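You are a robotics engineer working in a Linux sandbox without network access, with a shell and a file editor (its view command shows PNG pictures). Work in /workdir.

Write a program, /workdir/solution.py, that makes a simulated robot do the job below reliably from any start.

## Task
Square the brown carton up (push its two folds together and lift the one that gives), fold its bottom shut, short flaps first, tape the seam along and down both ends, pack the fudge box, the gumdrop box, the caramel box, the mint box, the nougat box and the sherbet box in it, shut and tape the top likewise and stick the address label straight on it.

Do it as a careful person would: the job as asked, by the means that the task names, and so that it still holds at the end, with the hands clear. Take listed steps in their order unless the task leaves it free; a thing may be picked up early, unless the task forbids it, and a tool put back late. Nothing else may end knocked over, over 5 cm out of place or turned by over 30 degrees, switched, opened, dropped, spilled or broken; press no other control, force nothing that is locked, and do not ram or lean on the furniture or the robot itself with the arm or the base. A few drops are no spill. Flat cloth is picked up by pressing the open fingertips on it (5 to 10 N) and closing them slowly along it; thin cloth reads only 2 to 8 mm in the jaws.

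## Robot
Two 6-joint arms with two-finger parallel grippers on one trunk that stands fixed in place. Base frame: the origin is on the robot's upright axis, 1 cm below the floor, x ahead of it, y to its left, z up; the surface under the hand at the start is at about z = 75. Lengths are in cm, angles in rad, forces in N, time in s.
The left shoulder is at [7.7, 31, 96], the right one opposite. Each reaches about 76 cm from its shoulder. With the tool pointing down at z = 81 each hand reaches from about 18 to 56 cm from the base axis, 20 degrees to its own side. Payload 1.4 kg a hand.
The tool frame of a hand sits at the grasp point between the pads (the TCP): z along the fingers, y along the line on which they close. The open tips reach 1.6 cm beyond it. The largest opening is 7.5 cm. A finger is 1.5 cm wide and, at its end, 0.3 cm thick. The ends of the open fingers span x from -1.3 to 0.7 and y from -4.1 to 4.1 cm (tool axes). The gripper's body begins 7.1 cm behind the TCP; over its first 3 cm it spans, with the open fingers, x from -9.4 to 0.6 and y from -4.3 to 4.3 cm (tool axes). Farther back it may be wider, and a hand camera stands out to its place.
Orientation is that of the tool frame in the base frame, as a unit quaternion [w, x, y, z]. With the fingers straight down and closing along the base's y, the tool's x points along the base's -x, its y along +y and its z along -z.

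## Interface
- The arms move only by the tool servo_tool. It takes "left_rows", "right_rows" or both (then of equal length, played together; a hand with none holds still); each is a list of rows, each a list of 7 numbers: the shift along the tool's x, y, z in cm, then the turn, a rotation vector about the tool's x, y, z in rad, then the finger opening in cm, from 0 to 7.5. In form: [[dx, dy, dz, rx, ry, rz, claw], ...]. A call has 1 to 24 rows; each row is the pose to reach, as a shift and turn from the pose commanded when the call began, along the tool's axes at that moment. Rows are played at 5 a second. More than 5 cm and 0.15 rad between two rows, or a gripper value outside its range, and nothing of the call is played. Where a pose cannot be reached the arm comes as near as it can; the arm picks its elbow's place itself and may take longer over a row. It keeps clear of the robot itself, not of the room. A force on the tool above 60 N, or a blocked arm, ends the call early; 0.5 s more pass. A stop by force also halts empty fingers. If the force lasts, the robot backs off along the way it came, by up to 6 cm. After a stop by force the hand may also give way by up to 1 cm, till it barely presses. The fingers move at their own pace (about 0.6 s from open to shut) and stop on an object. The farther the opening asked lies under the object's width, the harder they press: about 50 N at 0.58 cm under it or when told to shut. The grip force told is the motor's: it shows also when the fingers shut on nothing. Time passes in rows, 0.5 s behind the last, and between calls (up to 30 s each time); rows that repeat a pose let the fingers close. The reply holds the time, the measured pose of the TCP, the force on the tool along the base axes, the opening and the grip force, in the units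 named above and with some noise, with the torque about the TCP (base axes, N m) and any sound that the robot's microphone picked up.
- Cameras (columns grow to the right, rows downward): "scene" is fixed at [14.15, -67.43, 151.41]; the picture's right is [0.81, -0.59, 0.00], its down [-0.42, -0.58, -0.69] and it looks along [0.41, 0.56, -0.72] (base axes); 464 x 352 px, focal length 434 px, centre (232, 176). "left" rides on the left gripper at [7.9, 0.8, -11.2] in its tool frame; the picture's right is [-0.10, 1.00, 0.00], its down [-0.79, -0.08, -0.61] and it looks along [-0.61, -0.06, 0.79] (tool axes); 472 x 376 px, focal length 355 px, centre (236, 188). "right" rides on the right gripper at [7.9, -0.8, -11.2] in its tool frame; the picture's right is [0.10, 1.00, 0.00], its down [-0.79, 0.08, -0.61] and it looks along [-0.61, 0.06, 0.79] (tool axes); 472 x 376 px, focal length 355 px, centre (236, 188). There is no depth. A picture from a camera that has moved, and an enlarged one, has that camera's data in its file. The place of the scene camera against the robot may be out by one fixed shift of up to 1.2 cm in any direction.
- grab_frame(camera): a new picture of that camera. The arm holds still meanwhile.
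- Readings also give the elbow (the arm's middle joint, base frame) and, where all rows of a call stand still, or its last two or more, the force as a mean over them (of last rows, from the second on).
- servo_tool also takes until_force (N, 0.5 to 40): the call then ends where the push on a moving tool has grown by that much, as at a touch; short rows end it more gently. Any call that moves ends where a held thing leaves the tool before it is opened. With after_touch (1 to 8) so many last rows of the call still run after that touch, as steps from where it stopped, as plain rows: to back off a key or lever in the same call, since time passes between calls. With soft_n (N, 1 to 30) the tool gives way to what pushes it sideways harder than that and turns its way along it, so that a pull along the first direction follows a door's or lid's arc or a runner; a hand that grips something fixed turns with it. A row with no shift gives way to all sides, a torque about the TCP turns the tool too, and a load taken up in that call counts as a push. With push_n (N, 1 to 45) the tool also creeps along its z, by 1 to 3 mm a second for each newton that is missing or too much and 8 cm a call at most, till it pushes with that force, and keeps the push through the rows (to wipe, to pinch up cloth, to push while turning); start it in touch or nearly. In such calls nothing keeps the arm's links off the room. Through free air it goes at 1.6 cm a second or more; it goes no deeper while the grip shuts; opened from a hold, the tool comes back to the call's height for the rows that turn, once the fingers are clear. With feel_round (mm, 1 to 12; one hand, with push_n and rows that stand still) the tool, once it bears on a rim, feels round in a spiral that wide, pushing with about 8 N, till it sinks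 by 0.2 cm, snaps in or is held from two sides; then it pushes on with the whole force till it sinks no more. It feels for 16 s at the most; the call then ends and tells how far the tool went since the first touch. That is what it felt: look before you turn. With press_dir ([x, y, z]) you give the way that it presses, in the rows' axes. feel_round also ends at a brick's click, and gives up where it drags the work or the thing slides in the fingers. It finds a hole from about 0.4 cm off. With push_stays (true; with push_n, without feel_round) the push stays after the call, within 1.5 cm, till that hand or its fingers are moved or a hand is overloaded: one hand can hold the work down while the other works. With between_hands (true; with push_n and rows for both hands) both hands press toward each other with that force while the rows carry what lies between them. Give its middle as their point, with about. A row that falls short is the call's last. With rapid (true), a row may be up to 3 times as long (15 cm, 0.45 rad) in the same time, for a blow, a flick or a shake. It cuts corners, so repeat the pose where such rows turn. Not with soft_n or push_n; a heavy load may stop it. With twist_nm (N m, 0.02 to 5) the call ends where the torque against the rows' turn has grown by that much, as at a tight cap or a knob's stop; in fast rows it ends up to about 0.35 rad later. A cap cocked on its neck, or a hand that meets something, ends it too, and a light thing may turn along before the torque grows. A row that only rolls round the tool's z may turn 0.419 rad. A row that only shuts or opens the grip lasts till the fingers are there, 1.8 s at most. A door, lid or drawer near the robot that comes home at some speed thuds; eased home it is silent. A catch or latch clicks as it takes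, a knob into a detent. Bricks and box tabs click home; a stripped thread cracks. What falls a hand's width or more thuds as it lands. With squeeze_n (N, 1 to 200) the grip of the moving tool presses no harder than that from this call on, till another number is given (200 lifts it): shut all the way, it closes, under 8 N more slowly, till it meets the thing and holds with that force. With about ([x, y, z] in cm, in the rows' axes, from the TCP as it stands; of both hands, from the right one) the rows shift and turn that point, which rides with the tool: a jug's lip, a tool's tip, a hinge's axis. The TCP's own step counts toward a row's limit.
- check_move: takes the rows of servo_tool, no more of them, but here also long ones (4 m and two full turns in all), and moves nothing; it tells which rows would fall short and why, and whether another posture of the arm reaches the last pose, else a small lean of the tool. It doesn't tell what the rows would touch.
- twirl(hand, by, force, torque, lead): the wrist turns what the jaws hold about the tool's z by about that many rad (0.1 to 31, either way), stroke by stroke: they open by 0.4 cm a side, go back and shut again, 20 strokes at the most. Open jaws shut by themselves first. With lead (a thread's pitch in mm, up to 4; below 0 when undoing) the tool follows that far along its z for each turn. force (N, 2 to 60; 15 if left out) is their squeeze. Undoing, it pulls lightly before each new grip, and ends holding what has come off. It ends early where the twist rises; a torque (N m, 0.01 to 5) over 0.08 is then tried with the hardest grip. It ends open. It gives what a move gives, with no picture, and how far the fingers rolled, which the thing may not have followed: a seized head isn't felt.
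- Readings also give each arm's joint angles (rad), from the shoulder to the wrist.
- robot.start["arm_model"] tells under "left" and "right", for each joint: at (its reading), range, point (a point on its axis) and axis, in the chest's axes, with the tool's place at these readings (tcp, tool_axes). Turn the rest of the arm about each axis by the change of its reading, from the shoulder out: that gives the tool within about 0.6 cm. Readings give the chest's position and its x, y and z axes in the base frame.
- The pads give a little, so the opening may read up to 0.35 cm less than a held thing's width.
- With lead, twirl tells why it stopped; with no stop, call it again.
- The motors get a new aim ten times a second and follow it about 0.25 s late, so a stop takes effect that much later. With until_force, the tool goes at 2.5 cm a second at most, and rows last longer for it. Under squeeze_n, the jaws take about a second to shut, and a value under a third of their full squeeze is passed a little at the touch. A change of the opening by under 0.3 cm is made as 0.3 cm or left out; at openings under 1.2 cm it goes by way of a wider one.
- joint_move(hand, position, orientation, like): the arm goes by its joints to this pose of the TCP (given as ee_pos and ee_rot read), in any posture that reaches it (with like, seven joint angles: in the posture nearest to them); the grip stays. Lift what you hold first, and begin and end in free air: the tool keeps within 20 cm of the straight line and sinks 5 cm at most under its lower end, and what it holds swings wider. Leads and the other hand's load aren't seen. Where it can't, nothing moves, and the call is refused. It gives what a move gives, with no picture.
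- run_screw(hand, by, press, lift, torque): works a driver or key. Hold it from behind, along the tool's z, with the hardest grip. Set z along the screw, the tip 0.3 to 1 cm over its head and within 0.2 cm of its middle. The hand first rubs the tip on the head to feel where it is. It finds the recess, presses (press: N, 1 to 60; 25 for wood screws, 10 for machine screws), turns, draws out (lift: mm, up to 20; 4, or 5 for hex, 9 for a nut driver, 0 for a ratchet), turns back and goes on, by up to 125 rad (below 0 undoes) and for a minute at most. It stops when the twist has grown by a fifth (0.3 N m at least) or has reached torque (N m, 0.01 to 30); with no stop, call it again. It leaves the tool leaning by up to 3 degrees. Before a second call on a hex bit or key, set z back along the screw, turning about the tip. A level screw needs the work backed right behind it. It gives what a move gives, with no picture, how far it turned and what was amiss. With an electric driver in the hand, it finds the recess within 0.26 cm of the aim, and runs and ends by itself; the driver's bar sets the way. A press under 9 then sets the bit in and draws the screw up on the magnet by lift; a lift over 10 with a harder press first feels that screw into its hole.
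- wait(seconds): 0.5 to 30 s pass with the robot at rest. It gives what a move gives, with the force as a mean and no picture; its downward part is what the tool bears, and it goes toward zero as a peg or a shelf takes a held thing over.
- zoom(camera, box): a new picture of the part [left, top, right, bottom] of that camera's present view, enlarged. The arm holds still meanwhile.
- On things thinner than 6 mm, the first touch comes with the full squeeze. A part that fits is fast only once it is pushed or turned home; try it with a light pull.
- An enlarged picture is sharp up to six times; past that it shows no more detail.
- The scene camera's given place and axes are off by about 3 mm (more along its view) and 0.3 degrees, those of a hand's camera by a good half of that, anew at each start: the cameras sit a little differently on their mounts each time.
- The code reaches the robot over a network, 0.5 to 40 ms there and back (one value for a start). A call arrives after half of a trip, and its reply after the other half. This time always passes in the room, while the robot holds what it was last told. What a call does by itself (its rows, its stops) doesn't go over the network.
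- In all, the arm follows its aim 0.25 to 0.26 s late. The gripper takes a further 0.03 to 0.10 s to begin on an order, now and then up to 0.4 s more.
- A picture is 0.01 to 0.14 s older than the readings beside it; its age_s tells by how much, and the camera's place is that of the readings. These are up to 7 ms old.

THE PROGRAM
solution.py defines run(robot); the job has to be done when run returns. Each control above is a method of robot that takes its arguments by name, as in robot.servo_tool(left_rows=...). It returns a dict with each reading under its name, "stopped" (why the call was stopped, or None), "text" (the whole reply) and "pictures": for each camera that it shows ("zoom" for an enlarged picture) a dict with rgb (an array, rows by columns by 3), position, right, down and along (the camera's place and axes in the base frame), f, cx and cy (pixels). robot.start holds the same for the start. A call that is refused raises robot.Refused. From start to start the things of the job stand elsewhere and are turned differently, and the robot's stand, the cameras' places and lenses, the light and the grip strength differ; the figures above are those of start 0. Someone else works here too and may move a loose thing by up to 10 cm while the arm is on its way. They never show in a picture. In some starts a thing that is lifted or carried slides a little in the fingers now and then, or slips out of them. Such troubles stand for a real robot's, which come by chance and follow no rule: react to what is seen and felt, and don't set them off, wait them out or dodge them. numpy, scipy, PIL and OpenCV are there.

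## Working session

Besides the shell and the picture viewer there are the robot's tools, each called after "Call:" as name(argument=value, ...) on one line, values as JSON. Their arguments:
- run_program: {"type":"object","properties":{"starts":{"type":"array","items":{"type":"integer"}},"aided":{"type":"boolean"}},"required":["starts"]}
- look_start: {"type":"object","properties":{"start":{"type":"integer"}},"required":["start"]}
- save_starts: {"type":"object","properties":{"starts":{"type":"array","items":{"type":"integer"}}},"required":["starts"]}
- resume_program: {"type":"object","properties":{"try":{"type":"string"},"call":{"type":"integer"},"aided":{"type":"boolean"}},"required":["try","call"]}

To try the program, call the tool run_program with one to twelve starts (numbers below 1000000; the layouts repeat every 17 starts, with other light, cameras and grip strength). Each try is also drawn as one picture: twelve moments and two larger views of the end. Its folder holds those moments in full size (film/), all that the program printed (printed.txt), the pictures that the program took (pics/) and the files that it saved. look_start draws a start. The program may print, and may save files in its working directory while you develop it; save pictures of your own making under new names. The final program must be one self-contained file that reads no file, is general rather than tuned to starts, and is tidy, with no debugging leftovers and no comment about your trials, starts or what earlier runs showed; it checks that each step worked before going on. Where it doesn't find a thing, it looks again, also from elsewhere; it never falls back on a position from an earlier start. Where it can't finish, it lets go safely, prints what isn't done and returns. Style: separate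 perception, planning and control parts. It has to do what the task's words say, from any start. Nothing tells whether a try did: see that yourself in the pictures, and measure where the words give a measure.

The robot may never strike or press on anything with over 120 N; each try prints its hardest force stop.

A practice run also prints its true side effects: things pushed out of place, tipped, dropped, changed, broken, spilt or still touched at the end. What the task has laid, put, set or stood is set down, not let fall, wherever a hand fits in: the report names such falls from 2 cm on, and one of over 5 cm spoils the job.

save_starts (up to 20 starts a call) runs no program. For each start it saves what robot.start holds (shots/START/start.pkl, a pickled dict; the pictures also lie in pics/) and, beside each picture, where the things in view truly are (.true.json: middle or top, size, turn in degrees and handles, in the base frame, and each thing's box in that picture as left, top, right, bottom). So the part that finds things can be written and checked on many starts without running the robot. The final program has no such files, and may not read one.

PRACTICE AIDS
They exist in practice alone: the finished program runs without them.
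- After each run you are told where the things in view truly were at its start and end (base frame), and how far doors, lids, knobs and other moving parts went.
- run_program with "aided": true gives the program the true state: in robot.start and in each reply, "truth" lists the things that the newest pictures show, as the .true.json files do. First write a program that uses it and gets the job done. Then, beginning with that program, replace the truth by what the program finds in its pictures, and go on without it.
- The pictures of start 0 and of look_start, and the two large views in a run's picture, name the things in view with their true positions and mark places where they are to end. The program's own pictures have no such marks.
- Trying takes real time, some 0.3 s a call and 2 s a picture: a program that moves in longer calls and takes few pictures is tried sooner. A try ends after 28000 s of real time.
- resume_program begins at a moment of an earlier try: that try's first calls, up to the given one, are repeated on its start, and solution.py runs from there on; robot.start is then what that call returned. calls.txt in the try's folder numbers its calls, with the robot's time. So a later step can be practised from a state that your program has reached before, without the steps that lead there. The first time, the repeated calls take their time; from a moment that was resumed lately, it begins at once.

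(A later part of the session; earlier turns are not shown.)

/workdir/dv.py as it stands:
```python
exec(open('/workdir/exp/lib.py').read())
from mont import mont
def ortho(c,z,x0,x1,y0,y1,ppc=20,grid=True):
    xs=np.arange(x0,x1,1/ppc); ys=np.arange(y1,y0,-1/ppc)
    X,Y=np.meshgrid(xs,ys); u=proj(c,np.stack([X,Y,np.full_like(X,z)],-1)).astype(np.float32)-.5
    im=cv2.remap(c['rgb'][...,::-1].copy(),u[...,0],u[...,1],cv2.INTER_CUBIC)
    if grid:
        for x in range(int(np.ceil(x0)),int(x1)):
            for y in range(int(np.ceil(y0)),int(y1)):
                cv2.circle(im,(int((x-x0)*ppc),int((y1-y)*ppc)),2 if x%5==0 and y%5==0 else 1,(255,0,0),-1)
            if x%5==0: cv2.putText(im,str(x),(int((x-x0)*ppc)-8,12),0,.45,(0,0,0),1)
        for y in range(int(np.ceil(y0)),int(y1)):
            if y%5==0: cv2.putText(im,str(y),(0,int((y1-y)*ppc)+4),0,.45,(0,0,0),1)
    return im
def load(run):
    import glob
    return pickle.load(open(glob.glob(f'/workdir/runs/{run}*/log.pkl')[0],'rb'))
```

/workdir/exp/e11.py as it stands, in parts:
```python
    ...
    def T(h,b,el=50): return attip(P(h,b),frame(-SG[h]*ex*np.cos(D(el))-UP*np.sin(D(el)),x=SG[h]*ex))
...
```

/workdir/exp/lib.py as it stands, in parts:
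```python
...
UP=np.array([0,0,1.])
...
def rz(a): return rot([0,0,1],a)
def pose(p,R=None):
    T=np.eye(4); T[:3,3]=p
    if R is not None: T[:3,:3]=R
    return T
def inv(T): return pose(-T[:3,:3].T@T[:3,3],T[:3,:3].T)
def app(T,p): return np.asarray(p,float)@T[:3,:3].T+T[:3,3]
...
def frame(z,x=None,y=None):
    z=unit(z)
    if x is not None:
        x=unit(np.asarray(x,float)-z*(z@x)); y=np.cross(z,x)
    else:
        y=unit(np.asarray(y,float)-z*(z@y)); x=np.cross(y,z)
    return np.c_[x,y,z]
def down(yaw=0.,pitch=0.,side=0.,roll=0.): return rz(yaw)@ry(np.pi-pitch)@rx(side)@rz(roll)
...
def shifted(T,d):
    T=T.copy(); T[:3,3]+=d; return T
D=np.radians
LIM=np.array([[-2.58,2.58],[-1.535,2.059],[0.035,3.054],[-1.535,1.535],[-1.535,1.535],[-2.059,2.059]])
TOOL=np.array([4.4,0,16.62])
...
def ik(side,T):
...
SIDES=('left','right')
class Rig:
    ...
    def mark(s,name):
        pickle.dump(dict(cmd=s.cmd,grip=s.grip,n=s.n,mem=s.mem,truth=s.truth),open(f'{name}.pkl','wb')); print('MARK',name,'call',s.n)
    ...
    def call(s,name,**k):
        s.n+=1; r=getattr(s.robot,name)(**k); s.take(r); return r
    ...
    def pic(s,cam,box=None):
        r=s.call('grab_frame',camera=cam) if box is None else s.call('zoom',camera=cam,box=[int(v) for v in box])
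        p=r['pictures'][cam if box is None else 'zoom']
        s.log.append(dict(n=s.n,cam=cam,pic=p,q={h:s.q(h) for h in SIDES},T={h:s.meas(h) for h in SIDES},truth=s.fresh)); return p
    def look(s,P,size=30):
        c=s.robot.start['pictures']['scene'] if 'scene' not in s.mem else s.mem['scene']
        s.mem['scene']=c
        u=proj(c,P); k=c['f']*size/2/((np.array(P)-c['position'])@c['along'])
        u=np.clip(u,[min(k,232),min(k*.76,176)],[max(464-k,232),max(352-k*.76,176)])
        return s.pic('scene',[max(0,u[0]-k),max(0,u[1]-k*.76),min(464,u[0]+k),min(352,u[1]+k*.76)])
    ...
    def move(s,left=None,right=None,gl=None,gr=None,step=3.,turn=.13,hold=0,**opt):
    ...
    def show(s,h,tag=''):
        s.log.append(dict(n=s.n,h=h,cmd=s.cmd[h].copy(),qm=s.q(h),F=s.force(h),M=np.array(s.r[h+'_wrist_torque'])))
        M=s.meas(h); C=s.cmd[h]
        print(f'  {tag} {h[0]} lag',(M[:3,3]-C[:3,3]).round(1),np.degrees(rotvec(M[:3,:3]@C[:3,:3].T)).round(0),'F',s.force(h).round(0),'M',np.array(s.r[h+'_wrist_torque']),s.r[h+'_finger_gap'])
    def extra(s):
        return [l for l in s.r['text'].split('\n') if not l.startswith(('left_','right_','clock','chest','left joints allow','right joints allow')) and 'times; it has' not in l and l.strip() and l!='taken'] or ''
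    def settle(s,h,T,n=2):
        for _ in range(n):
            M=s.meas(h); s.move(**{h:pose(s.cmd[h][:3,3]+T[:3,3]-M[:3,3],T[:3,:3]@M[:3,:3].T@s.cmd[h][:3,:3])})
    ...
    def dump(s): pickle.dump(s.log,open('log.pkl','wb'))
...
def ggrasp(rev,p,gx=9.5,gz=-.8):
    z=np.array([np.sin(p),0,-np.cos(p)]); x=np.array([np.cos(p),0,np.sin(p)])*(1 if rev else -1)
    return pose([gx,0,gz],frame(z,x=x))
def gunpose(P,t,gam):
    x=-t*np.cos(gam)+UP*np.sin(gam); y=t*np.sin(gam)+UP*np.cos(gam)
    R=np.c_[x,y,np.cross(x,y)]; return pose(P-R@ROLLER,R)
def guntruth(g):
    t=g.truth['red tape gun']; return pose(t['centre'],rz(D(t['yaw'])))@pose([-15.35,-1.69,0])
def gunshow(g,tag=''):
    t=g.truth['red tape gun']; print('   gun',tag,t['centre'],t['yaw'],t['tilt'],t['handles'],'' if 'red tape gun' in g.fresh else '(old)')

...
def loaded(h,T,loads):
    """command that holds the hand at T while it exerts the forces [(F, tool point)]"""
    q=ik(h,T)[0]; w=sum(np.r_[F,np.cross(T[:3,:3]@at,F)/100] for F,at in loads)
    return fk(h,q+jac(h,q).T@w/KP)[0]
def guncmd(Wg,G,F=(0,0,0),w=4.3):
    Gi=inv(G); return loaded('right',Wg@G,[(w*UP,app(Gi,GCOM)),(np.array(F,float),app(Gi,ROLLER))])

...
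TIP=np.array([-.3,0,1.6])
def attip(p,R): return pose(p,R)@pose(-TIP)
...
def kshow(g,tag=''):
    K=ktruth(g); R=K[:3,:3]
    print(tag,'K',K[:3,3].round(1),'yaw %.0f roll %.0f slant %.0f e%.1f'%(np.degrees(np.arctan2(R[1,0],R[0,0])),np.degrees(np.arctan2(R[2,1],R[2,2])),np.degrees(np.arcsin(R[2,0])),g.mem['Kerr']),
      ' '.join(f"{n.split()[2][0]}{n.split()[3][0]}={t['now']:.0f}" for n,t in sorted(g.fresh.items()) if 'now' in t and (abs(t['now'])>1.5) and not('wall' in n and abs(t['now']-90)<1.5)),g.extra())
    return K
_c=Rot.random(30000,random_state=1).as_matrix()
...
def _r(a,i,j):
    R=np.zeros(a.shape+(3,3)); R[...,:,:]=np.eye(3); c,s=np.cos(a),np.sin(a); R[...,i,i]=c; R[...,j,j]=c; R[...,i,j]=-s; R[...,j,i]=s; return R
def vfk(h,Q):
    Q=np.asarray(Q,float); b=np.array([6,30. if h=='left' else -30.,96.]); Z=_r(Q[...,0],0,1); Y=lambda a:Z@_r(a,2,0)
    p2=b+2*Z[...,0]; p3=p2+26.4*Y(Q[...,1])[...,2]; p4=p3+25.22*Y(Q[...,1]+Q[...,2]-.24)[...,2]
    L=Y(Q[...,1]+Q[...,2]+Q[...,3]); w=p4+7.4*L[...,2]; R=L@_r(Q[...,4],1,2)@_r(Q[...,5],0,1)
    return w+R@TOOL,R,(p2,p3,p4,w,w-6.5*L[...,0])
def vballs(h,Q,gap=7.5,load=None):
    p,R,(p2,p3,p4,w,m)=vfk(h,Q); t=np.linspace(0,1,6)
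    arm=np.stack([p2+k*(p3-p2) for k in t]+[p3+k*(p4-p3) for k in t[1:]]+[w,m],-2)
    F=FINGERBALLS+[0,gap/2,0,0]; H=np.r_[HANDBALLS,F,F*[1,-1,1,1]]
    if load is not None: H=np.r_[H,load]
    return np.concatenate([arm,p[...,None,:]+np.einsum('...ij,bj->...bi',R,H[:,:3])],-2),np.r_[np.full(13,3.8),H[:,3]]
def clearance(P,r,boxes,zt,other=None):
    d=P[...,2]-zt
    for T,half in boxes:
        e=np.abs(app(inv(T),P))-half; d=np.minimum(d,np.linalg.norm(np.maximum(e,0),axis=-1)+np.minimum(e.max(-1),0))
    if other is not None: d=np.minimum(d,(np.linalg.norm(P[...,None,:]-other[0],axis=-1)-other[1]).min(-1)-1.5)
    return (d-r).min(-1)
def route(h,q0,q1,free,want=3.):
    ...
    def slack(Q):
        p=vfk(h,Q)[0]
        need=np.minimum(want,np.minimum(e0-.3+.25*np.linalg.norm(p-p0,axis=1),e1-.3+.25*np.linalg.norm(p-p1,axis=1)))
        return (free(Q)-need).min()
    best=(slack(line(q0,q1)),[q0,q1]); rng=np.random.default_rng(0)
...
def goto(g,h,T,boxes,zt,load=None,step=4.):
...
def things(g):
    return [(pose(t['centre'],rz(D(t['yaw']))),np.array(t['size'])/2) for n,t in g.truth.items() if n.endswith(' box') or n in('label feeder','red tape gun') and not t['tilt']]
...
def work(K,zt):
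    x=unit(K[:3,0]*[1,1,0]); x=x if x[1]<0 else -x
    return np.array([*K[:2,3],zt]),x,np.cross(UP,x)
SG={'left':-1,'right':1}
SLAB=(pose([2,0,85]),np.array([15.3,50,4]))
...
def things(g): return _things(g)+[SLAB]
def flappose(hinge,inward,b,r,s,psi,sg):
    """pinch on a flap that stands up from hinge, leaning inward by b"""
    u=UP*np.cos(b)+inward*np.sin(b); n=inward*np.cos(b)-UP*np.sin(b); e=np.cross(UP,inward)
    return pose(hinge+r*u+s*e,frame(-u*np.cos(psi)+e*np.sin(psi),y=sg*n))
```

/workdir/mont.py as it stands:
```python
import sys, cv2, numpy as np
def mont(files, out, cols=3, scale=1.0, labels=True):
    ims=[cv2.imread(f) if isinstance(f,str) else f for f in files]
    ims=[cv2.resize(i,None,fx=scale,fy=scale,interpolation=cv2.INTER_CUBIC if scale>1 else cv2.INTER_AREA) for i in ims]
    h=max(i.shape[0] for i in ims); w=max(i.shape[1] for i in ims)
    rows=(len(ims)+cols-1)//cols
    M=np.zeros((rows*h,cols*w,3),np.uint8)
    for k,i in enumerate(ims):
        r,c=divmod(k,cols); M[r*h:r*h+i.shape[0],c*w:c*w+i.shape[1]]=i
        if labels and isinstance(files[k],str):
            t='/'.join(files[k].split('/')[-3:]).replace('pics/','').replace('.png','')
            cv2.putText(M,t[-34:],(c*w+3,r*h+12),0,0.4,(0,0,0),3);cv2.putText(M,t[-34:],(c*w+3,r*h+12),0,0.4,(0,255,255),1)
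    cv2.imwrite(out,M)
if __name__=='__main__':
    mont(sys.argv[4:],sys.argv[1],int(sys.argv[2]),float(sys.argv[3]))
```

```bash
cd /workdir; cat >> exp/lib.py <<'E'

def vik(h,p,R):
    b=np.array([6,30. if h=='left' else -30.,96.]); w=p-R@TOOL-b
    yaw=np.arctan2(w[...,1],w[...,0]); R=_r(-yaw,0,1)@R
    s=-np.arcsin(np.clip(R[...,1,2],-1,1)); th=np.arctan2(R[...,0,2],R[...,2,2])%(2*np.pi); r=np.arctan2(R[...,1,0],R[...,1,1])
    x=np.hypot(w[...,0],w[...,1])-2-7.4*np.sin(th); z=w[...,2]-7.4*np.cos(th); d=np.hypot(x,z)
    e=np.arccos(np.clip((d*d-26.4**2-25.22**2)/(2*26.4*25.22),-1,1))
    q2=np.arctan2(x,z)-np.arctan2(25.22*np.sin(e),26.4+25.22*np.cos(e))
    q=np.stack([yaw,q2,e+.24,th-q2-e-.24,s,r],-1)
    return q,np.minimum(np.minimum(q-LIM[:,0],LIM[:,1]-q).min(-1),(51.62-d)/10)
def flapaxes(c,ex,ef,H,name):
    """hinge middle, inward, half width; name in L R N F"""
    d={'L':ex,'R':-ex,'N':ef,'F':-ef}[name]; short=name in 'LR'
    return c-d*(12.2 if short else 8.65)+UP*(H-.35*short),d,8.2 if short else 12.
def kboxes(c,ex,ef,H,**ang):
    out=[(pose(c+UP*H/2,np.c_[ex,ef,UP]),np.array([12.35,8.8,H/2]))]
    for n,b in ang.items():
        p,d,w=flapaxes(c,ex,ef,H,n); u=UP*np.cos(D(b))+d*np.sin(D(b))
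        out.append((pose(p+4.3*u,frame(u,x=np.cross(UP,d))),np.array([w,.15,4.3])))
    return out
def onflap(c,ex,ef,H,name,b,r=6.5,s=0,off=.35):
    p,d,w=flapaxes(c,ex,ef,H,name); u=UP*np.cos(D(b))+d*np.sin(D(b)); n=d*np.cos(D(b))-UP*np.sin(D(b))
    return p+r*u+s*(ef if name in 'LR' else ex)-off*n,n
def poke(h,tips,boxes,zt,gap=0,n=12000,want=.8,extra=None):
    """smooth orientations that bring the fingertip to each tip, clear of boxes[i]"""
    C=_c[:n]; sets=[]
    for i,(p,B) in enumerate(zip(tips,boxes)):
        q,m=vik(h,p-C@TIP,C); k=np.where(m>.06)[0]; P,r=vballs(h,q[k],gap); keep=np.ones(len(r),bool); keep[[23,28]]=False
        d=clearance(P[:,keep],r[keep],B,zt); sc=np.minimum(m[k],.3)*4+np.minimum(d,want)*2
        if extra: sc=sc+extra(i,C[k],P,r)
        o=np.argsort(-sc)[:700]; sets.append((k[o],q[k][o],sc[o],m[k][o],d[o]))
    val=sets[0][2]; back=[]
    for a,b in zip(sets,sets[1:]):
        t=val[:,None]-3*((a[1][:,None]-b[1][None])**2).sum(-1); back.append(t.argmax(0)); val=t.max(0)+b[2]
    j=[val.argmax()]
    for b in back[::-1]: j.append(b[j[-1]])
    j=j[::-1]; print('poke',h,'m',np.array([s[3][i] for s,i in zip(sets,j)]),'d',np.array([s[4][i] for s,i in zip(sets,j)]).round(1),'z',C[sets[0][0][j[0]]][:,2],C[sets[-1][0][j[-1]]][:,2])
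    return [attip(p,C[s[0][i]]) for p,s,i in zip(tips,sets,j)]
def pushed(h,T,F): return loaded(h,T,[(np.asarray(F,float),TIP)])
E
cat > tmp/t1.py <<'E'
import sys; sys.path.insert(0,'/workdir')
from dv import *
zt=73.1
for c,yaw in (((44.8,-3.6),-94),((38,-5),-90),((38,-8),-65)):
  for H in (18.75,):
    c=np.array([*c[:2],zt]); ex=rz(D(yaw))[:,0]; ef=np.cross(UP,ex); print(c,yaw,H)
    bs=[-10,20,45,70,90]
    for s in (-8,-3):
      for h,n in (('left','F'),('right','N')):
        poke(h,[onflap(c,ex,ef,H,n,b,7,s)[0] for b in bs],[kboxes(c,ex,ef,H,N=b,F=b)+[SLAB] for b in bs],zt)
E
time python3 tmp/t1.py
```

```text
[44.8 -3.6 73.1] -94 18.75
poke left m [0.36 0.31 0.28 0.3  0.46] d [-0.2 -0.7  0.1  0.8  0.9] z [ 0.67 -0.07 -0.74] [ 0.15 -0.39 -0.91]
poke right m [0.4  0.35 0.29 0.32 0.34] d [0.6 0.9 1.1 1.  0.8] z [ 0.8  -0.15 -0.58] [ 0.39 -0.03 -0.92]
poke left m [0.34 0.31 0.33 0.37 0.52] d [-0.2 -0.8 -0.   0.7  0.8] z [ 0.7  -0.16 -0.7 ] [ 0.2  -0.46 -0.87]
poke right m [0.27 0.32 0.35 0.29 0.34] d [0.8 0.8 0.8 0.8 0.7] z [ 0.89 -0.34 -0.29] [ 0.45 -0.2  -0.87]
[38.  -5.  73.1] -90 18.75
poke left m [0.43 0.35 0.32 0.31 0.43] d [-0.4 -0.6  0.4  1.   1. ] z [ 0.58  0.01 -0.81] [ 0.06 -0.28 -0.96]
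poke right m [0.42 0.44 0.47 0.46 0.47] d [0.8 0.9 1.1 1.  0.8] z [ 0.9  -0.05 -0.44] [ 0.39 -0.03 -0.92]
poke left m [0.38 0.39 0.39 0.37 0.44] d [-0.5 -0.5  0.4  0.8  0.8] z [ 0.56 -0.17 -0.81] [ 0.02 -0.38 -0.92]
poke right m [0.42 0.38 0.4  0.4  0.4 ] d [0.8 0.9 1.1 1.  0.8] z [ 0.9  -0.05 -0.44] [ 0.39 -0.03 -0.92]
[38.  -8.  73.1] -65 18.75
poke left m [0.38 0.44 0.45 0.49 0.54] d [0.3 0.5 0.8 0.9 0.8] z [-0.17 -0.9  -0.4 ] [ 0.02 -0.38 -0.92]
poke right m [0.67 0.85 0.9  0.92 0.99] d [0.5 0.9 1.1 1.  0.7] z [ 0.82  0.31 -0.49] [ 0.67  0.16 -0.73]
poke left m [0.37 0.38 0.36 0.39 0.45] d [0.3 0.5 0.8 0.9 0.8] z [-0.17 -0.9  -0.4 ] [ 0.02 -0.38 -0.92]
poke right m [0.56 0.74 0.8  0.83 0.88] d [0.5 0.9 1.1 1.  0.7] z [ 0.82  0.31 -0.49] [ 0.67  0.16 -0.73]
real	0m2.465s
user	0m2.431s
sys	0m0.132s
```

```bash
cd /workdir; cat > exp/e12.py <<'E'
def run(robot):
    g=Rig(robot,'/workdir/runs/027_start13/m3.pkl'); zt=73.1; H=18.75
    K=g.mem['K']; c,ex,ef=work(K,zt); env=things(g)
    park={'left':pose([30,25,99],down(0,D(30))),'right':pose([30,-35,99],down(0,D(30)))}
    g.move(**{h:shifted(g.cmd[h],5*UP+3*SG[h]*ex) for h in SIDES},gl=4)
    box=env+kboxes(c,ex,ef,H,L=64,R=64,N=0,F=0); goto(g,'right',park['right'],box,zt)
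    c2=np.array([38,-8,zt]); ex2=rz(D(-63))[:,0]; ef2=np.cross(UP,ex2)
    F=lambda c,ex,ef,sg:flappose(c-8.65*ef+H*UP,ef,0,7,6,D(-50),sg)
    sg=max((1,-1),key=lambda s:ik('left',F(c,ex,ef,s))[1])
    goto(g,'left',F(c,ex,ef,sg)@pose([0,0,-6]),box,zt); g.move(left=F(c,ex,ef,sg)); g.move(gl=0)
    g.move(left=shifted(F(c2,ex2,ef2,sg),.3*UP),step=1,turn=.06); g.move(gl=4); g.move(left=g.cmd['left']@pose([0,0,-6]))
    g.pic('scene'); c,ex,ef=work(kshow(g,'moved'),zt)
    bs=[45,70,90,110,130,150]; path={}
    for h,n in (('left','L'),('right','R')):
        C=[onflap(c,ex,ef,H,n,b,6.5) for b in bs]
        path[h]=poke(h,[p for p,_ in C],[kboxes(c,ex,ef,H,L=b,R=b,N=0,F=0)[1:]+[(pose(c+25*UP-SG[h]*10*ex,np.c_[ex,ef,UP]),np.array([10.5,40,40])),(pose(c+SG[h]*12.2*ex+9.2*UP,np.c_[ex,ef,UP]),np.array([.15,8.6,9.2]))] for b in bs],zt)
        path[h]=[pushed(h,T,m*(0 if b<60 else 3)) for T,(_,m),b in zip(path[h],C,bs)]
        goto(g,h,path[h][0],env+kboxes(c,ex,ef,H,L=64,R=64,N=0,F=0),zt)
    g.move(**{h:path[h][1:4] for h in SIDES},step=1); kshow(g,110)
    for i in (4,5): g.move(**{h:path[h][i] for h in SIDES},step=1); kshow(g,bs[i])
    g.look(c+20*UP,60); g.call('wait',seconds=5); kshow(g,'5s')
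    g.move(**{h:path[h][-2::-1] for h in SIDES},step=1.5); g.pic('scene'); c,ex,ef=work(kshow(g,'rest'),zt)
    g.mark('m1')
    bs=[-15,20,45,70,92]
    for h,n in (('left','F'),('right','N')):
        C=[onflap(c,ex,ef,H,n,b,7,-3 if b<50 else SG[h]*3-3*(b<80)*(1+SG[h])/2) for b in bs]
        path[h]=poke(h,[p for p,_ in C],[kboxes(c,ex,ef,H,N=b,F=b) for b in bs],zt)
        path[h]=[pushed(h,T,m*f) for T,(_,m),f in zip(path[h],C,(0,2,3,4,6))]
    for h in SIDES[::-1]: goto(g,h,path[h][0],env+kboxes(c,ex,ef,H,L=80,R=80,N=0,F=0),zt)
    for i in range(1,5): g.move(**{h:path[h][i] for h in SIDES},step=1); kshow(g,bs[i])
    g.look(c+20*UP,60); g.call('wait',seconds=8); kshow(g,'8s')
    g.move(**{h:[path[h][3],path[h][2],shifted(path[h][2],4*UP)] for h in SIDES},step=1.5); g.look(c+20*UP,60); kshow(g,'rest')
    g.mark('m2'); g.dump()
E
./mk exp/e12.py
```

```text
(no output)
```

Call:
resume_program(try="027_start13", call=89, aided=true)

```text
start 13: the program ran to its end; ended at 207 s after 28 calls; force stops 0; side effects: parcel front bottom is still touched; picture: runs/028_start13/film.png
truly, at the start (base frame, cm): brown carton middle [40.6, -4.5, 73.3], turned -95.0 degrees; fudge box middle [58.2, 24.9, 74.7], turned 73.0 degrees; brown carton inside top [36.2, -4.1, 81.9], turned -95.0 degrees; gumdrop box middle [30.4, 27.7, 74.4], turned 48.0 degrees; caramel box middle [35.7, 16.3, 74.6], turned -63.0 degrees; mint box middle [46.1, 28.1, 74.2], turned 93.0 degrees; nougat box middle [65.1, 12.2, 74.4], turned 136.0 degrees; sherbet box middle [58.8, -7.6, 74.5], turned -169.0 degrees; address label middle [55.5, -41.4, 80.6], turned -95.0 degrees; brown carton left bottom flap middle [32.0, -0.2, 74.0], turned to 0.0 degrees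 (shut 90.0, open 0.0); brown carton left wall middle [40.9, -1.0, 74.0], turned to 2.0 degrees (shut 90.0, open 0.0); brown carton front bottom flap middle [31.3, -3.7, 73.3], turned to 0.0 degrees (shut 90.0, open 0.0); brown carton back bottom flap middle [29.8, -20.6, 74.2], turned to 0.0 degrees (shut 90.0, open 0.0); brown carton left top flap middle [49.9, -1.7, 74.0], turned to 0.0 degrees (shut 90.0, open 0.0); brown carton right bottom flap middle [29.9, -24.1, 73.6], turned to -0.0 degrees (shut 90.0, open 0.0); brown carton back wall middle [39.2, -21.4, 74.2], turned to 178.0 degrees (shut 90.0, open 0.0)
truly, at the end (base frame, cm): brown carton middle [34.7, -10.2, 86.7], turned -50.0 degrees; fudge box middle [58.2, 24.9, 74.7], turned 73.0 degrees; gumdrop box middle [30.4, 27.7, 74.4], turned 48.0 degrees; caramel box middle [35.7, 16.3, 74.6], turned -63.0 degrees; nougat box middle [65.1, 12.2, 74.4], turned 136.0 degrees; sherbet box middle [58.8, -7.6, 74.5], turned -169.0 degrees; address label middle [55.5, -41.4, 80.6], turned -95.0 degrees; brown carton front bottom flap middle [35.2, -9.8, 96.1], turned to 8.6 degrees (shut 90.0, open 0.0); brown carton back bottom flap middle [45.7, -1.7, 94.4], turned to 53.0 degrees (shut 90.0, open 0.0); brown carton right bottom flap middle [46.7, -10.8, 91.1], turned to 93.7 degrees (shut 90.0, open 0.0); brown carton back wall middle [48.4, 0.5, 86.7], turned to 92.3 degrees (shut 90.0, open 0.0); brown carton right wall middle [49.4, -14.1, 86.7], turned to 87.7 degrees (shut 90.0, open 0.0); brown carton front top flap middle [34.7, -10.2, 77.4], turned to 0.3 degrees (shut 90.0, open 0.0); brown carton left top flap middle [33.7, 4.5, 77.7], turned to 0.1 degrees (shut 90.0, open 0.0); brown carton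 right top flap middle [49.4, -14.2, 77.7], turned to -0.1 degrees (shut 90.0, open 0.0)
truly, parts that move: brown carton left bottom flap turns from 90 (shut) to 0 (open) degrees: 0 at the start, 0 to 155.5 on the way, 92.9 at the end; brown carton left wall turns from 90 (shut) to 0 (open) degrees: 2 at the start, 2 to 88.7 on the way, 88.7 at the end; brown carton front bottom flap turns from 90 (shut) to 0 (open) degrees: 0 at the start, -4.1 to 19.3 on the way, 8.6 at the end; brown carton back bottom flap turns from 90 (shut) to 0 (open) degrees: 0 at the start, -6.3 to 90.3 on the way, 53 at the end; brown carton left top flap turns from 90 (shut) to 0 (open) degrees: 0 at the start, 0 to 0.1 on the way, 0.1 at the end; brown carton right bottom flap turns from 90 (shut) to 0 (open) degrees: -0 at the start, -0 to 157.2 on the way, 93.7 at the end; brown carton back wall turns from 90 (shut) to 0 (open) degrees: 178 at the start, 87.9 to 178 on the way, 92.3 at the end; brown carton right wall turns from 90 (shut) to 0 (open) degrees: 83.6 at the start, 83.6 to 92.1 on the way, 87.7 at the end
moved K [38.  -7.5 86.7] yaw -62 roll -180 slant 0 e0.2 bb=-3 ft=2 lb=64 rb=65 
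poke left m [0.85 0.92 1.   1.09 0.94 0.82] d [ 0.9  1.   0.9  0.5  0.2 -0.2] z [ 0.36 -0.4  -0.84] [ 0.11 -0.29 -0.95]
poke right m [0.3  0.41 0.34 0.36 0.34 0.46] d [0.8 1.  0.8 0.7 0.3 0.1] z [-0.04  0.49 -0.87] [ 0.07  0.2  -0.98]
110 K [38.  -7.5 86.7] yaw -62 roll -180 slant -0 e0.2 bb=-3 lb=110 rb=110 
130 K [38.  -7.5 86.7] yaw -62 roll -180 slant -0 e0.2 bb=-3 lb=134 rb=134 
150 K [38.  -7.5 86.7] yaw -62 roll -180 slant 0 e0.2 bb=-3 lb=155 rb=157 
5s K [38.1 -7.5 86.7] yaw -62 roll -180 slant 0 e0.2 bb=-3 lb=156 rb=157 
rest K [38.  -7.5 86.7] yaw -62 roll -180 slant 0 e0.2 bb=-3 lb=93 rb=94 
MARK m1 call 107
poke left m [0.36 0.42 0.39 0.4  0.37] d [0.2 0.6 0.8 1.  0.9] z [-0.17 -0.9  -0.4 ] [ 0.06 -0.28 -0.96]
poke right m [0.55 0.74 0.8  0.9  0.97] d [0.4 0.9 1.  1.  0.7] z [ 0.82  0.31 -0.49] [ 0.6   0.05 -0.8 ]
move: margin right -1.59 [-2.12 -0.68  2.01  3.13 -0.43  2.78]
20 K [38.1 -7.3 86.9] yaw -61 roll 179 slant 0 e0.3 bb=18 bt=3 bw=92 fb=10 lb=93 rb=94 rw=88 
45 K [39.5 -6.4 86.7] yaw -61 roll -180 slant 0 e0.3 bb=45 bt=2 bw=92 fb=9 lb=93 rb=94 rw=88 
70 K [41.2 -6.3 86.7] yaw -55 roll -180 slant 0 e0.3 bb=68 bt=5 bw=92 fb=13 lb=93 rb=94 rw=88 
92 K [42.5 -6.2 86.6] yaw -53 roll 179 slant -0 e0.3 bb=90 bt=12 bw=88 fb=19 ft=-4 lb=93 rb=94 rw=92 
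8s K [42.5 -6.2 86.6] yaw -53 roll 179 slant 0 e0.3 bb=90 bw=88 fb=19 ft=-4 lb=93 rb=94 rw=92 
rest K [41.5 -4.8 86.7] yaw -51 roll 180 slant -0 e0.3 bb=53 bw=92 fb=9 lb=93 rb=94 rw=88 
MARK m2 call 117
```

View /workdir/runs/028_start13/film.png

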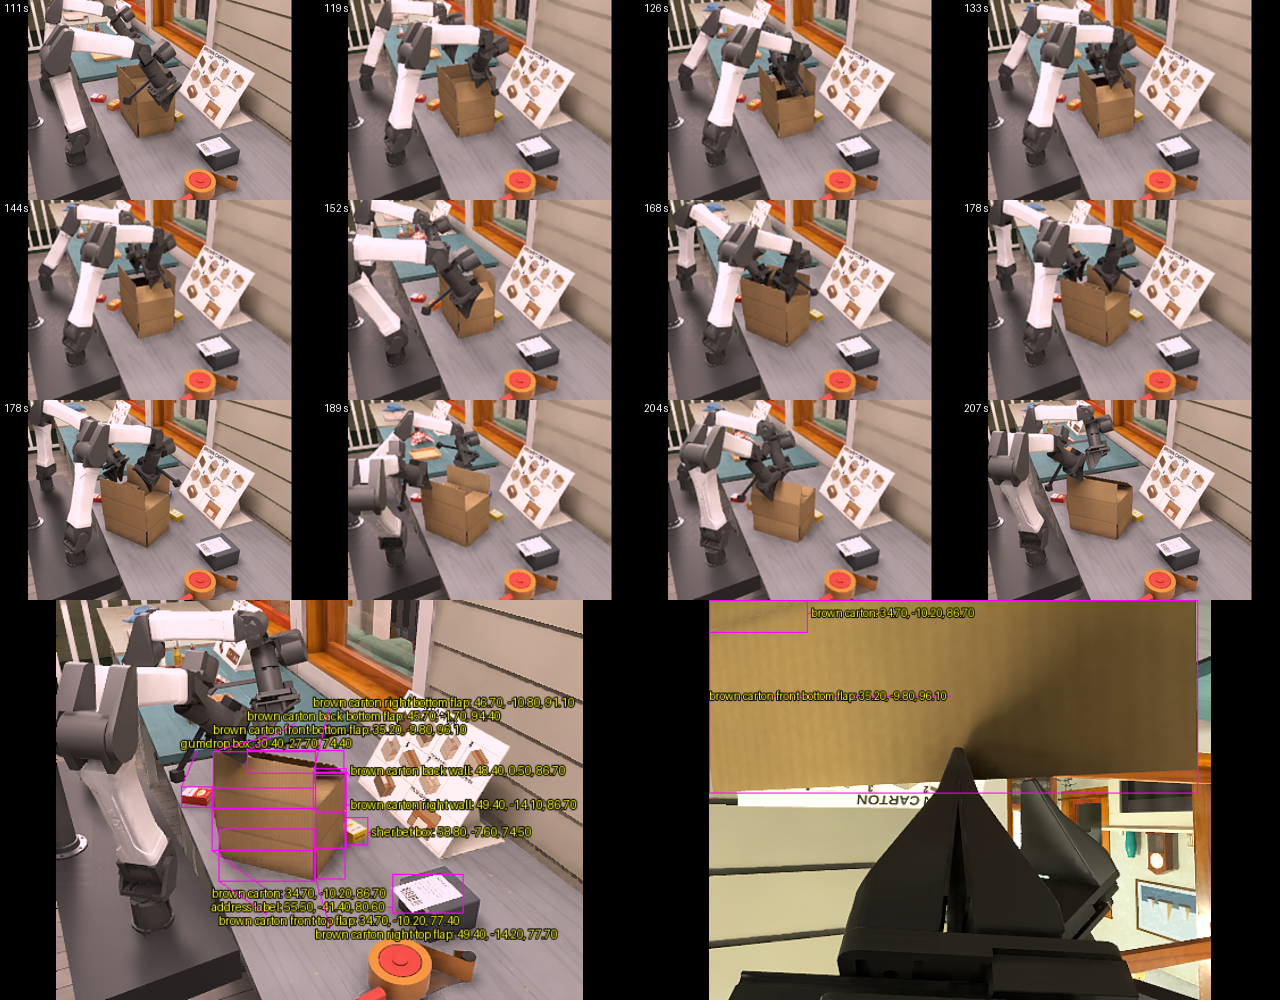

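```bash
cd /workdir; tail -n 12 runs/028_start13/calls.txt | cut -c1-260; python3 - <<'E'
from dv import *
for e in load('028'):
    if 'q' in e: print(e['n'],e['q']['right'],e['T']['right'][:3,3])
E
```

```text
106 178.2 s servo_tool
107 178.3 s grab_frame
108 184.3 s servo_tool
109 189.2 s servo_tool
110 190.9 s servo_tool
111 192.4 s servo_tool
112 193.9 s servo_tool
113 195.4 s servo_tool
114 195.5 s zoom
115 204.0 s wait
116 206.6 s servo_tool
117 206.6 s zoom
98 [-0.25 -0.41  2.14  0.91 -0.13 -0.22] [ 29.98 -34.85  99.09]
104 [ 0.42  0.38  1.81  0.83 -0.16 -1.6 ] [ 41.8  -15.9   87.06]
107 [ 0.28  0.32  1.49  1.23 -0.49 -1.69] [ 41.77 -15.48  97.2 ]
114 [ 0.69 -0.01  2.09  0.57  0.32  0.35] [ 34.28 -11.65  92.72]
117 [ 0.86 -0.26  2.12  0.5   0.42  0.5 ] [ 31.75  -7.25 100.77]
```

```bash
cd /workdir
python3 - <<'E'
import re
s=open('/workdir/exp/lib.py').read()
s=s.replace("return (free(Q)-need).min()","return min((free(Q)-need).min(),(((vfk(h,Q)[2][3]-[6,-30*SG[h],0])*_r(Q[:,0],0,1)[...,0]).sum(-1)-8).min())")
s+='''
def pinchpose(c,ex,ef,H,name,b,r,s,psi,sg):
    p,d,w=flapaxes(c,ex,ef,H,name); u=UP*np.cos(D(b))+d*np.sin(D(b)); n=d*np.cos(D(b))-UP*np.sin(D(b)); e=ef if name in 'LR' else ex
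    return pose(p+r*u+s*e,frame(-u*np.cos(D(psi))+e*np.sin(D(psi)),y=sg*n))
def rate(h,Ts,boxes,zt,gap=0.,skip=(23,28,24,29,25,30)):
    Ts=np.array(Ts); q,m=vik(h,Ts[:,:3,3],Ts[:,:3,:3]); P,r=vballs(h,q,gap); k=np.ones(len(r),bool); k[list(skip)]=False
    return m.min(),min(clearance(P[i,k],r[k],B,zt) for i,B in enumerate(boxes))
'''
open('/workdir/exp/lib.py','w').write(s)
E
cat > tmp/t1.py <<'E'
import sys; sys.path.insert(0,'/workdir')
from dv import *
zt=73.1
for c,yaw in (((38,-7.5),-62),((40,-12),-62),((38,-10),-75),((42,-8),-50)):
  for H in (18.75,10.6):
    c=np.array([*c[:2],zt]); ex=rz(D(yaw))[:,0]; ef=np.cross(UP,ex); print(c,yaw,H)
    bs=[0,25,50,78]
    for n,o in ('FN','NF'):
      for ob in (0,45):
        B=[kboxes(c,ex,ef,H,**{o:ob})+[SLAB]]*4; out=''
        for h in SIDES:
          res=[]
          for psi in range(-100,101,10):
            for s in ((-11,-5,0,5,11) if abs(psi)<65 else (-11*np.sign(psi),)):
              for sg in (1,-1):
                m,d=rate(h,[pinchpose(c,ex,ef,H,n,b,7.6,s,psi,sg) for b in bs],B,zt)
                res.append((round(min(m,.1+d*.2),2),psi,int(s),sg,round(m,2),round(d,1)))
          out+=f' {h[0]} '+str([float(v) for v in max(res)])
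        print('  ',n,'other',ob,out)
E
time python3 tmp/t1.py
```

```text
[38.  -7.5 73.1] -62 18.75
   F other 0  l [0.07, 60.0, -11.0, -1.0, 0.13, -0.2] r [-0.27, -30.0, -11.0, 1.0, -0.2, -1.9]
   F other 45  l [-0.02, 70.0, -11.0, -1.0, -0.02, 0.2] r [-0.32, -40.0, -5.0, 1.0, -0.28, -2.1]
   N other 0  l [0.14, 70.0, -11.0, 1.0, 0.24, 0.2] r [-0.8, -60.0, -5.0, 1.0, -0.8, -4.4]
   N other 45  l [0.14, 70.0, -11.0, 1.0, 0.24, 0.2] r [-0.8, -60.0, -5.0, 1.0, -0.8, -4.4]
[38.  -7.5 73.1] -62 10.6
   F other 0  l [-0.31, 0.0, -5.0, -1.0, -0.17, -2.1] r [-0.06, -10.0, 11.0, -1.0, -0.06, -0.5]
   F other 45  l [-0.32, 50.0, 11.0, -1.0, 0.4, -2.1] r [-0.06, -10.0, 11.0, -1.0, -0.06, -0.5]
   N other 0  l [0.01, 60.0, -11.0, 1.0, 0.22, -0.5] r [-0.69, -90.0, 11.0, 1.0, -0.69, 0.7]
   N other 45  l [-0.03, 60.0, -11.0, 1.0, 0.22, -0.7] r [-0.69, -90.0, 11.0, 1.0, -0.69, 0.7]
[ 40.  -12.   73.1] -62 18.75
   F other 0  l [0.11, 70.0, -11.0, -1.0, 0.11, 0.2] r [-0.27, 30.0, 11.0, -1.0, -0.26, -1.9]
   F other 45  l [0.11, 70.0, -11.0, -1.0, 0.11, 0.2] r [-0.32, 50.0, 11.0, -1.0, -0.17, -2.1]
   N other 0  l [0.14, 70.0, -11.0, 1.0, 0.3, 0.2] r [-0.85, 60.0, 5.0, -1.0, -0.85, -4.3]
   N other 45  l [0.14, 70.0, -11.0, 1.0, 0.3, 0.2] r [-0.85, 60.0, 5.0, -1.0, -0.85, -4.3]
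[ 40.  -12.   73.1] -62 10.6
   F other 0  l [-0.31, 0.0, -11.0, -1.0, -0.18, -2.1] r [-0.22, 0.0, 11.0, -1.0, -0.08, -1.6]
   F other 45  l [-0.25, 30.0, -11.0, -1.0, 0.41, -1.7] r [-0.22, -10.0, 11.0, -1.0, -0.22, -0.5]
   N other 0  l [0.07, 60.0, -11.0, 1.0, 0.27, -0.2] r [-0.76, 60.0, 5.0, -1.0, -0.74, -4.3]
   N other 45  l [0.01, 70.0, -11.0, 1.0, 0.01, 0.2] r [-0.76, 60.0, 5.0, -1.0, -0.74, -4.3]
[ 38.  -10.   73.1] -75 18.75
   F other 0  l [0.07, 60.0, -11.0, -1.0, 0.13, -0.2] r [-0.2, -10.0, 11.0, -1.0, -0.2, -0.5]
   F other 45  l [0.03, 70.0, -11.0, -1.0, 0.03, 0.2] r [-0.2, -10.0, 11.0, -1.0, -0.2, -0.5]
   N other 0  l [0.21, 80.0, -11.0, 1.0, 0.22, 0.5] r [-0.6, -90.0, 11.0, 1.0, -0.6, 0.7]
   N other 45  l [0.21, 80.0, -11.0, 1.0, 0.22, 0.5] r [-0.6, -90.0, 11.0, 1.0, -0.6, 0.7]
[ 38.  -10.   73.1] -75 10.6
   F other 0  l [-0.31, 0.0, -11.0, -1.0, -0.12, -2.1] r [0.08, -30.0, 11.0, -1.0, 0.08, 0.4]
   F other 45  l [-0.31, 30.0, -11.0, -1.0, 0.2, -2.1] r [0.08, -30.0, 11.0, -1.0, 0.08, 0.4]
   N other 0  l [0.14, 70.0, -11.0, 1.0, 0.24, 0.2] r [-0.44, -90.0, 11.0, 1.0, -0.44, 0.7]
   N other 45  l [0.14, 70.0, -11.0, 1.0, 0.24, 0.2] r [-0.44, -90.0, 11.0, 1.0, -0.44, 0.7]
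[42.  -8.  73.1] -50 18.75
   F other 0  l [0.11, 70.0, -11.0, -1.0, 0.11, 0.2] r [-0.33, 40.0, 11.0, -1.0, -0.33, -2.2]
   F other 45  l [0.11, 70.0, -11.0, -1.0, 0.11, 0.2] r [-0.32, 50.0, 11.0, -1.0, -0.21, -2.1]
   N other 0  l [0.14, 70.0, -11.0, 1.0, 0.18, 0.2] r [-0.88, 90.0, -11.0, -1.0, -0.88, -3.5]
   N other 45  l [0.14, 70.0, -11.0, 1.0, 0.18, 0.2] r [-0.88, 90.0, -11.0, -1.0, -0.88, -3.5]
[42.  -8.  73.1] -50 10.6
   F other 0  l [-0.33, 40.0, 11.0, -1.0, -0.15, -2.2] r [-0.27, 30.0, 11.0, -1.0, -0.09, -1.9]
   F other 45  l [-0.23, 40.0, -11.0, -1.0, 0.39, -1.6] r [-0.29, 20.0, -5.0, 1.0, -0.18, -2.0]
   N other 0  l [0.05, 60.0, -11.0, 1.0, 0.05, -0.2] r [-0.79, 90.0, -11.0, -1.0, -0.79, -3.5]
   N other 45  l [-0.03, 60.0, -11.0, 1.0, 0.05, -0.7] r [-0.79, 90.0, -11.0, -1.0, -0.79, -3.5]
real	0m5.828s
user	0m5.891s
sys	0m0.056s
```

```bash
cd /workdir; cat >> exp/lib.py <<'E'
GUNBALLS=np.array([[1,0,0,1.7],[4,0,0,1.7],[7,0,0,1.7],[21.3,2.55,0,3.6],[15.7,2.55,0,3.6],[18.5,5.3,0,3.6],[18.5,-.3,0,3.6],[25,-1.5,0,3.2],[28.8,-2.6,0,3.]])
def gunload(G): return np.c_[app(inv(G),GUNBALLS[:,:3]),GUNBALLS[:,3]]
def env(g,gun=True):
    out=[b for n,b in ((n,(pose(t['centre'],rz(D(t['yaw']))),np.array(t['size'])/2)) for n,t in g.truth.items() if n.endswith(' box') or gun and n=='red tape gun')]
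    t=g.truth['address label']; out.append((pose(t['centre'],rz(D(t['yaw'])))@pose([0,1.5,-3.7]),np.array([6.3,7.5,3.9])))
    return out+[SLAB]
def fetchgun(g,box,zt):
    g.move(gr=7.5); goto(g,'right',pose([36,-50,97],down(D(-20),D(10))),box+env(g),zt); g.pic('right')
    def grab(G):
        W=guntruth(g); T=shifted(W@G,9*UP); goto(g,'right',T,box+env(g),zt); g.settle('right',T,1); g.move(right=shifted(g.cmd['right'],-9*UP),step=2); g.move(gr=0); return W
    G=ggrasp(0,0,10); W=grab(G)
    g.move(right=guncmd(shifted(W,5*UP),G),step=1)
    W2=pose([32.4,-51.7,W[2,3]],rz(D(75)))
    g.move(right=guncmd(shifted(W2,5*UP),G),step=2,turn=.1); g.move(right=W2@G,step=1); g.move(gr=6); g.move(right=shifted(g.cmd['right'],12*UP)); g.pic('right')
    G=ggrasp(1,D(15),10); W=grab(G)
    g.move(right=guncmd(shifted(W,14*UP),G),step=1); g.pic('right'); gunshow(g); return G
E
cat > exp/e13.py <<'E'
def run(robot):
    g=Rig(robot,'/workdir/runs/028_start13/m1.pkl'); zt=73.1; H=18.75
    c,ex,ef=work(g.mem['K'],zt); box=env(g)+kboxes(c,ex,ef,H,N=0,F=0); k=(c,ex,ef,H)
    bs=[-15,20,45,70,90]
    C=[onflap(*k,'N',b,7,4) for b in bs]
    path=poke('right',[p for p,_ in C],[kboxes(*k,N=b,F=0) for b in bs],zt)
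    path=[pushed('right',T,m*f) for T,(_,m),f in zip(path,C,(0,2,3,4,10))]
    g.move(**{h:shifted(g.cmd[h],5*UP+2*SG[h]*ex) for h in SIDES},gl=4)
    goto(g,'right',path[0],box,zt)
    F=lambda b:pinchpose(*k,'F',b,7.6,-7,45,-1)
    goto(g,'left',F(0)@pose([0,0,-5]),box,zt); g.move(left=F(0)); g.move(gl=0); g.pic('scene'); kshow(g,'pinch')
    for i in range(1,5): g.move(right=path[i],step=1); kshow(g,bs[i])
    g.move(left=[F(10),F(20),F(40)],step=1,turn=.08); kshow(g,'F40')
    def O(b,tb,r,f):
        p,n=onflap(*k,'F',b,r,-7,.1); R=F(tb)[:3,:3]; tip=TIP+[0,3.9,0]
        return loaded('left',pose(p,R)@pose(-tip),[(n*f,tip)])
    g.move(left=O(40,35,6.3,2),gl=7.5,step=1); kshow(g,'open')
    for w in ((50,20,6,3),(65,5,5.5,4),(80,0,5,5)): g.move(left=O(*w),step=1); kshow(g,w[0])
    hold=attip(c+(H+.35)*UP-7*ex,F(0)[:3,:3])
    g.move(left=pushed('left',hold,-16*UP),step=1); g.show('left'); kshow(g,'hold')
    g.move(right=[path[3],path[2]]); g.look(c+20*UP,50); kshow(g,'alone')
    g.mark('m1')
    box=kboxes(*k); G=fetchgun(g,box,zt); g.mem['G']=G; g.mem['hold']=hold
    g.pic('scene'); c,ex,ef=work(kshow(g),zt)
    goto(g,'right',guncmd(gunpose(c+18*ex+15*UP,-ex,D(-100)),G),box+env(g,False),zt,gunload(G),step=3); g.look(c+12*ex+20*UP,50); gunshow(g)
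    g.mark('m2'); g.dump()
E
./mk exp/e13.py; python3 - <<'E'
from dv import *
c=np.array([38,-7.5,73.1]); ex=rz(D(-62))[:,0]; ef=np.cross(UP,ex)
for H in (18.75,10.6):
  for b in (0,40): T=pinchpose(c,ex,ef,H,'F',b,7.6,-7,45,-1); print(H,b,ik('left',T),T[:3,1]@ef)
  G=ggrasp(1,D(15),10)
  for s,z,gs in ((13.6,H-6,(-90,-110,-130,-150)),(13,H+1,(-90,-110,-130)),(0,H+1.5,(-90,-70,-50,-37)),(-13,H+1,(-90,-60,-45,-30,-15)),(-13.6,H-6,(-70,-60,-45,-30,-15,0))):
    print(s,[(g,round(ik('right',gunpose(c+s*ex+z*UP,-ex,D(g))@G)[1],2)) for g in gs])
E
```

```text
18.75 0 (array([-0.55,  0.22,  1.66,  0.55,  0.37,  0.4 ]), np.float64(0.9868648763993855)) 1.0
18.75 40 (array([-0.93,  0.05,  2.13,  0.01, -0.35,  0.63]), np.float64(0.924566215253924)) 0.7660444431189781
13.6 [(-90, np.float64(0.78)), (-110, np.float64(0.76)), (-130, np.float64(0.53)), (-150, np.float64(0.38))]
13 [(-90, np.float64(1.03)), (-110, np.float64(0.77)), (-130, np.float64(0.54))]
0 [(-90, np.float64(0.98)), (-70, np.float64(1.03)), (-50, np.float64(0.7)), (-37, np.float64(0.55))]
-13 [(-90, np.float64(1.02)), (-60, np.float64(0.58)), (-45, np.float64(0.42)), (-30, np.float64(0.31)), (-15, np.float64(0.23))]
-13.6 [(-70, np.float64(0.69)), (-60, np.float64(0.57)), (-45, np.float64(0.42)), (-30, np.float64(0.3)), (-15, np.float64(0.22)), (0, np.float64(0.19))]
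10.6 0 (array([-0.55,  0.29,  1.9 ,  0.23,  0.37,  0.4 ]), np.float64(1.1490617379305457)) 1.0
10.6 40 (array([-0.93,  0.22,  2.31, -0.34, -0.35,  0.63]), np.float64(0.747665809857669)) 0.7660444431189781
13.6 [(-90, np.float64(0.55)), (-110, np.float64(0.71)), (-130, np.float64(0.53)), (-150, np.float64(0.38))]
13 [(-90, np.float64(0.73)), (-110, np.float64(0.77)), (-130, np.float64(0.54))]
0 [(-90, np.float64(0.67)), (-70, np.float64(0.73)), (-50, np.float64(0.7)), (-37, np.float64(0.55))]
-13 [(-90, np.float64(0.78)), (-60, np.float64(0.58)), (-45, np.float64(0.42)), (-30, np.float64(0.31)), (-15, np.float64(0.23))]
-13.6 [(-70, np.float64(0.69)), (-60, np.float64(0.57)), (-45, np.float64(0.42)), (-30, np.float64(0.3)), (-15, np.float64(0.22)), (0, np.float64(0.19))]
```

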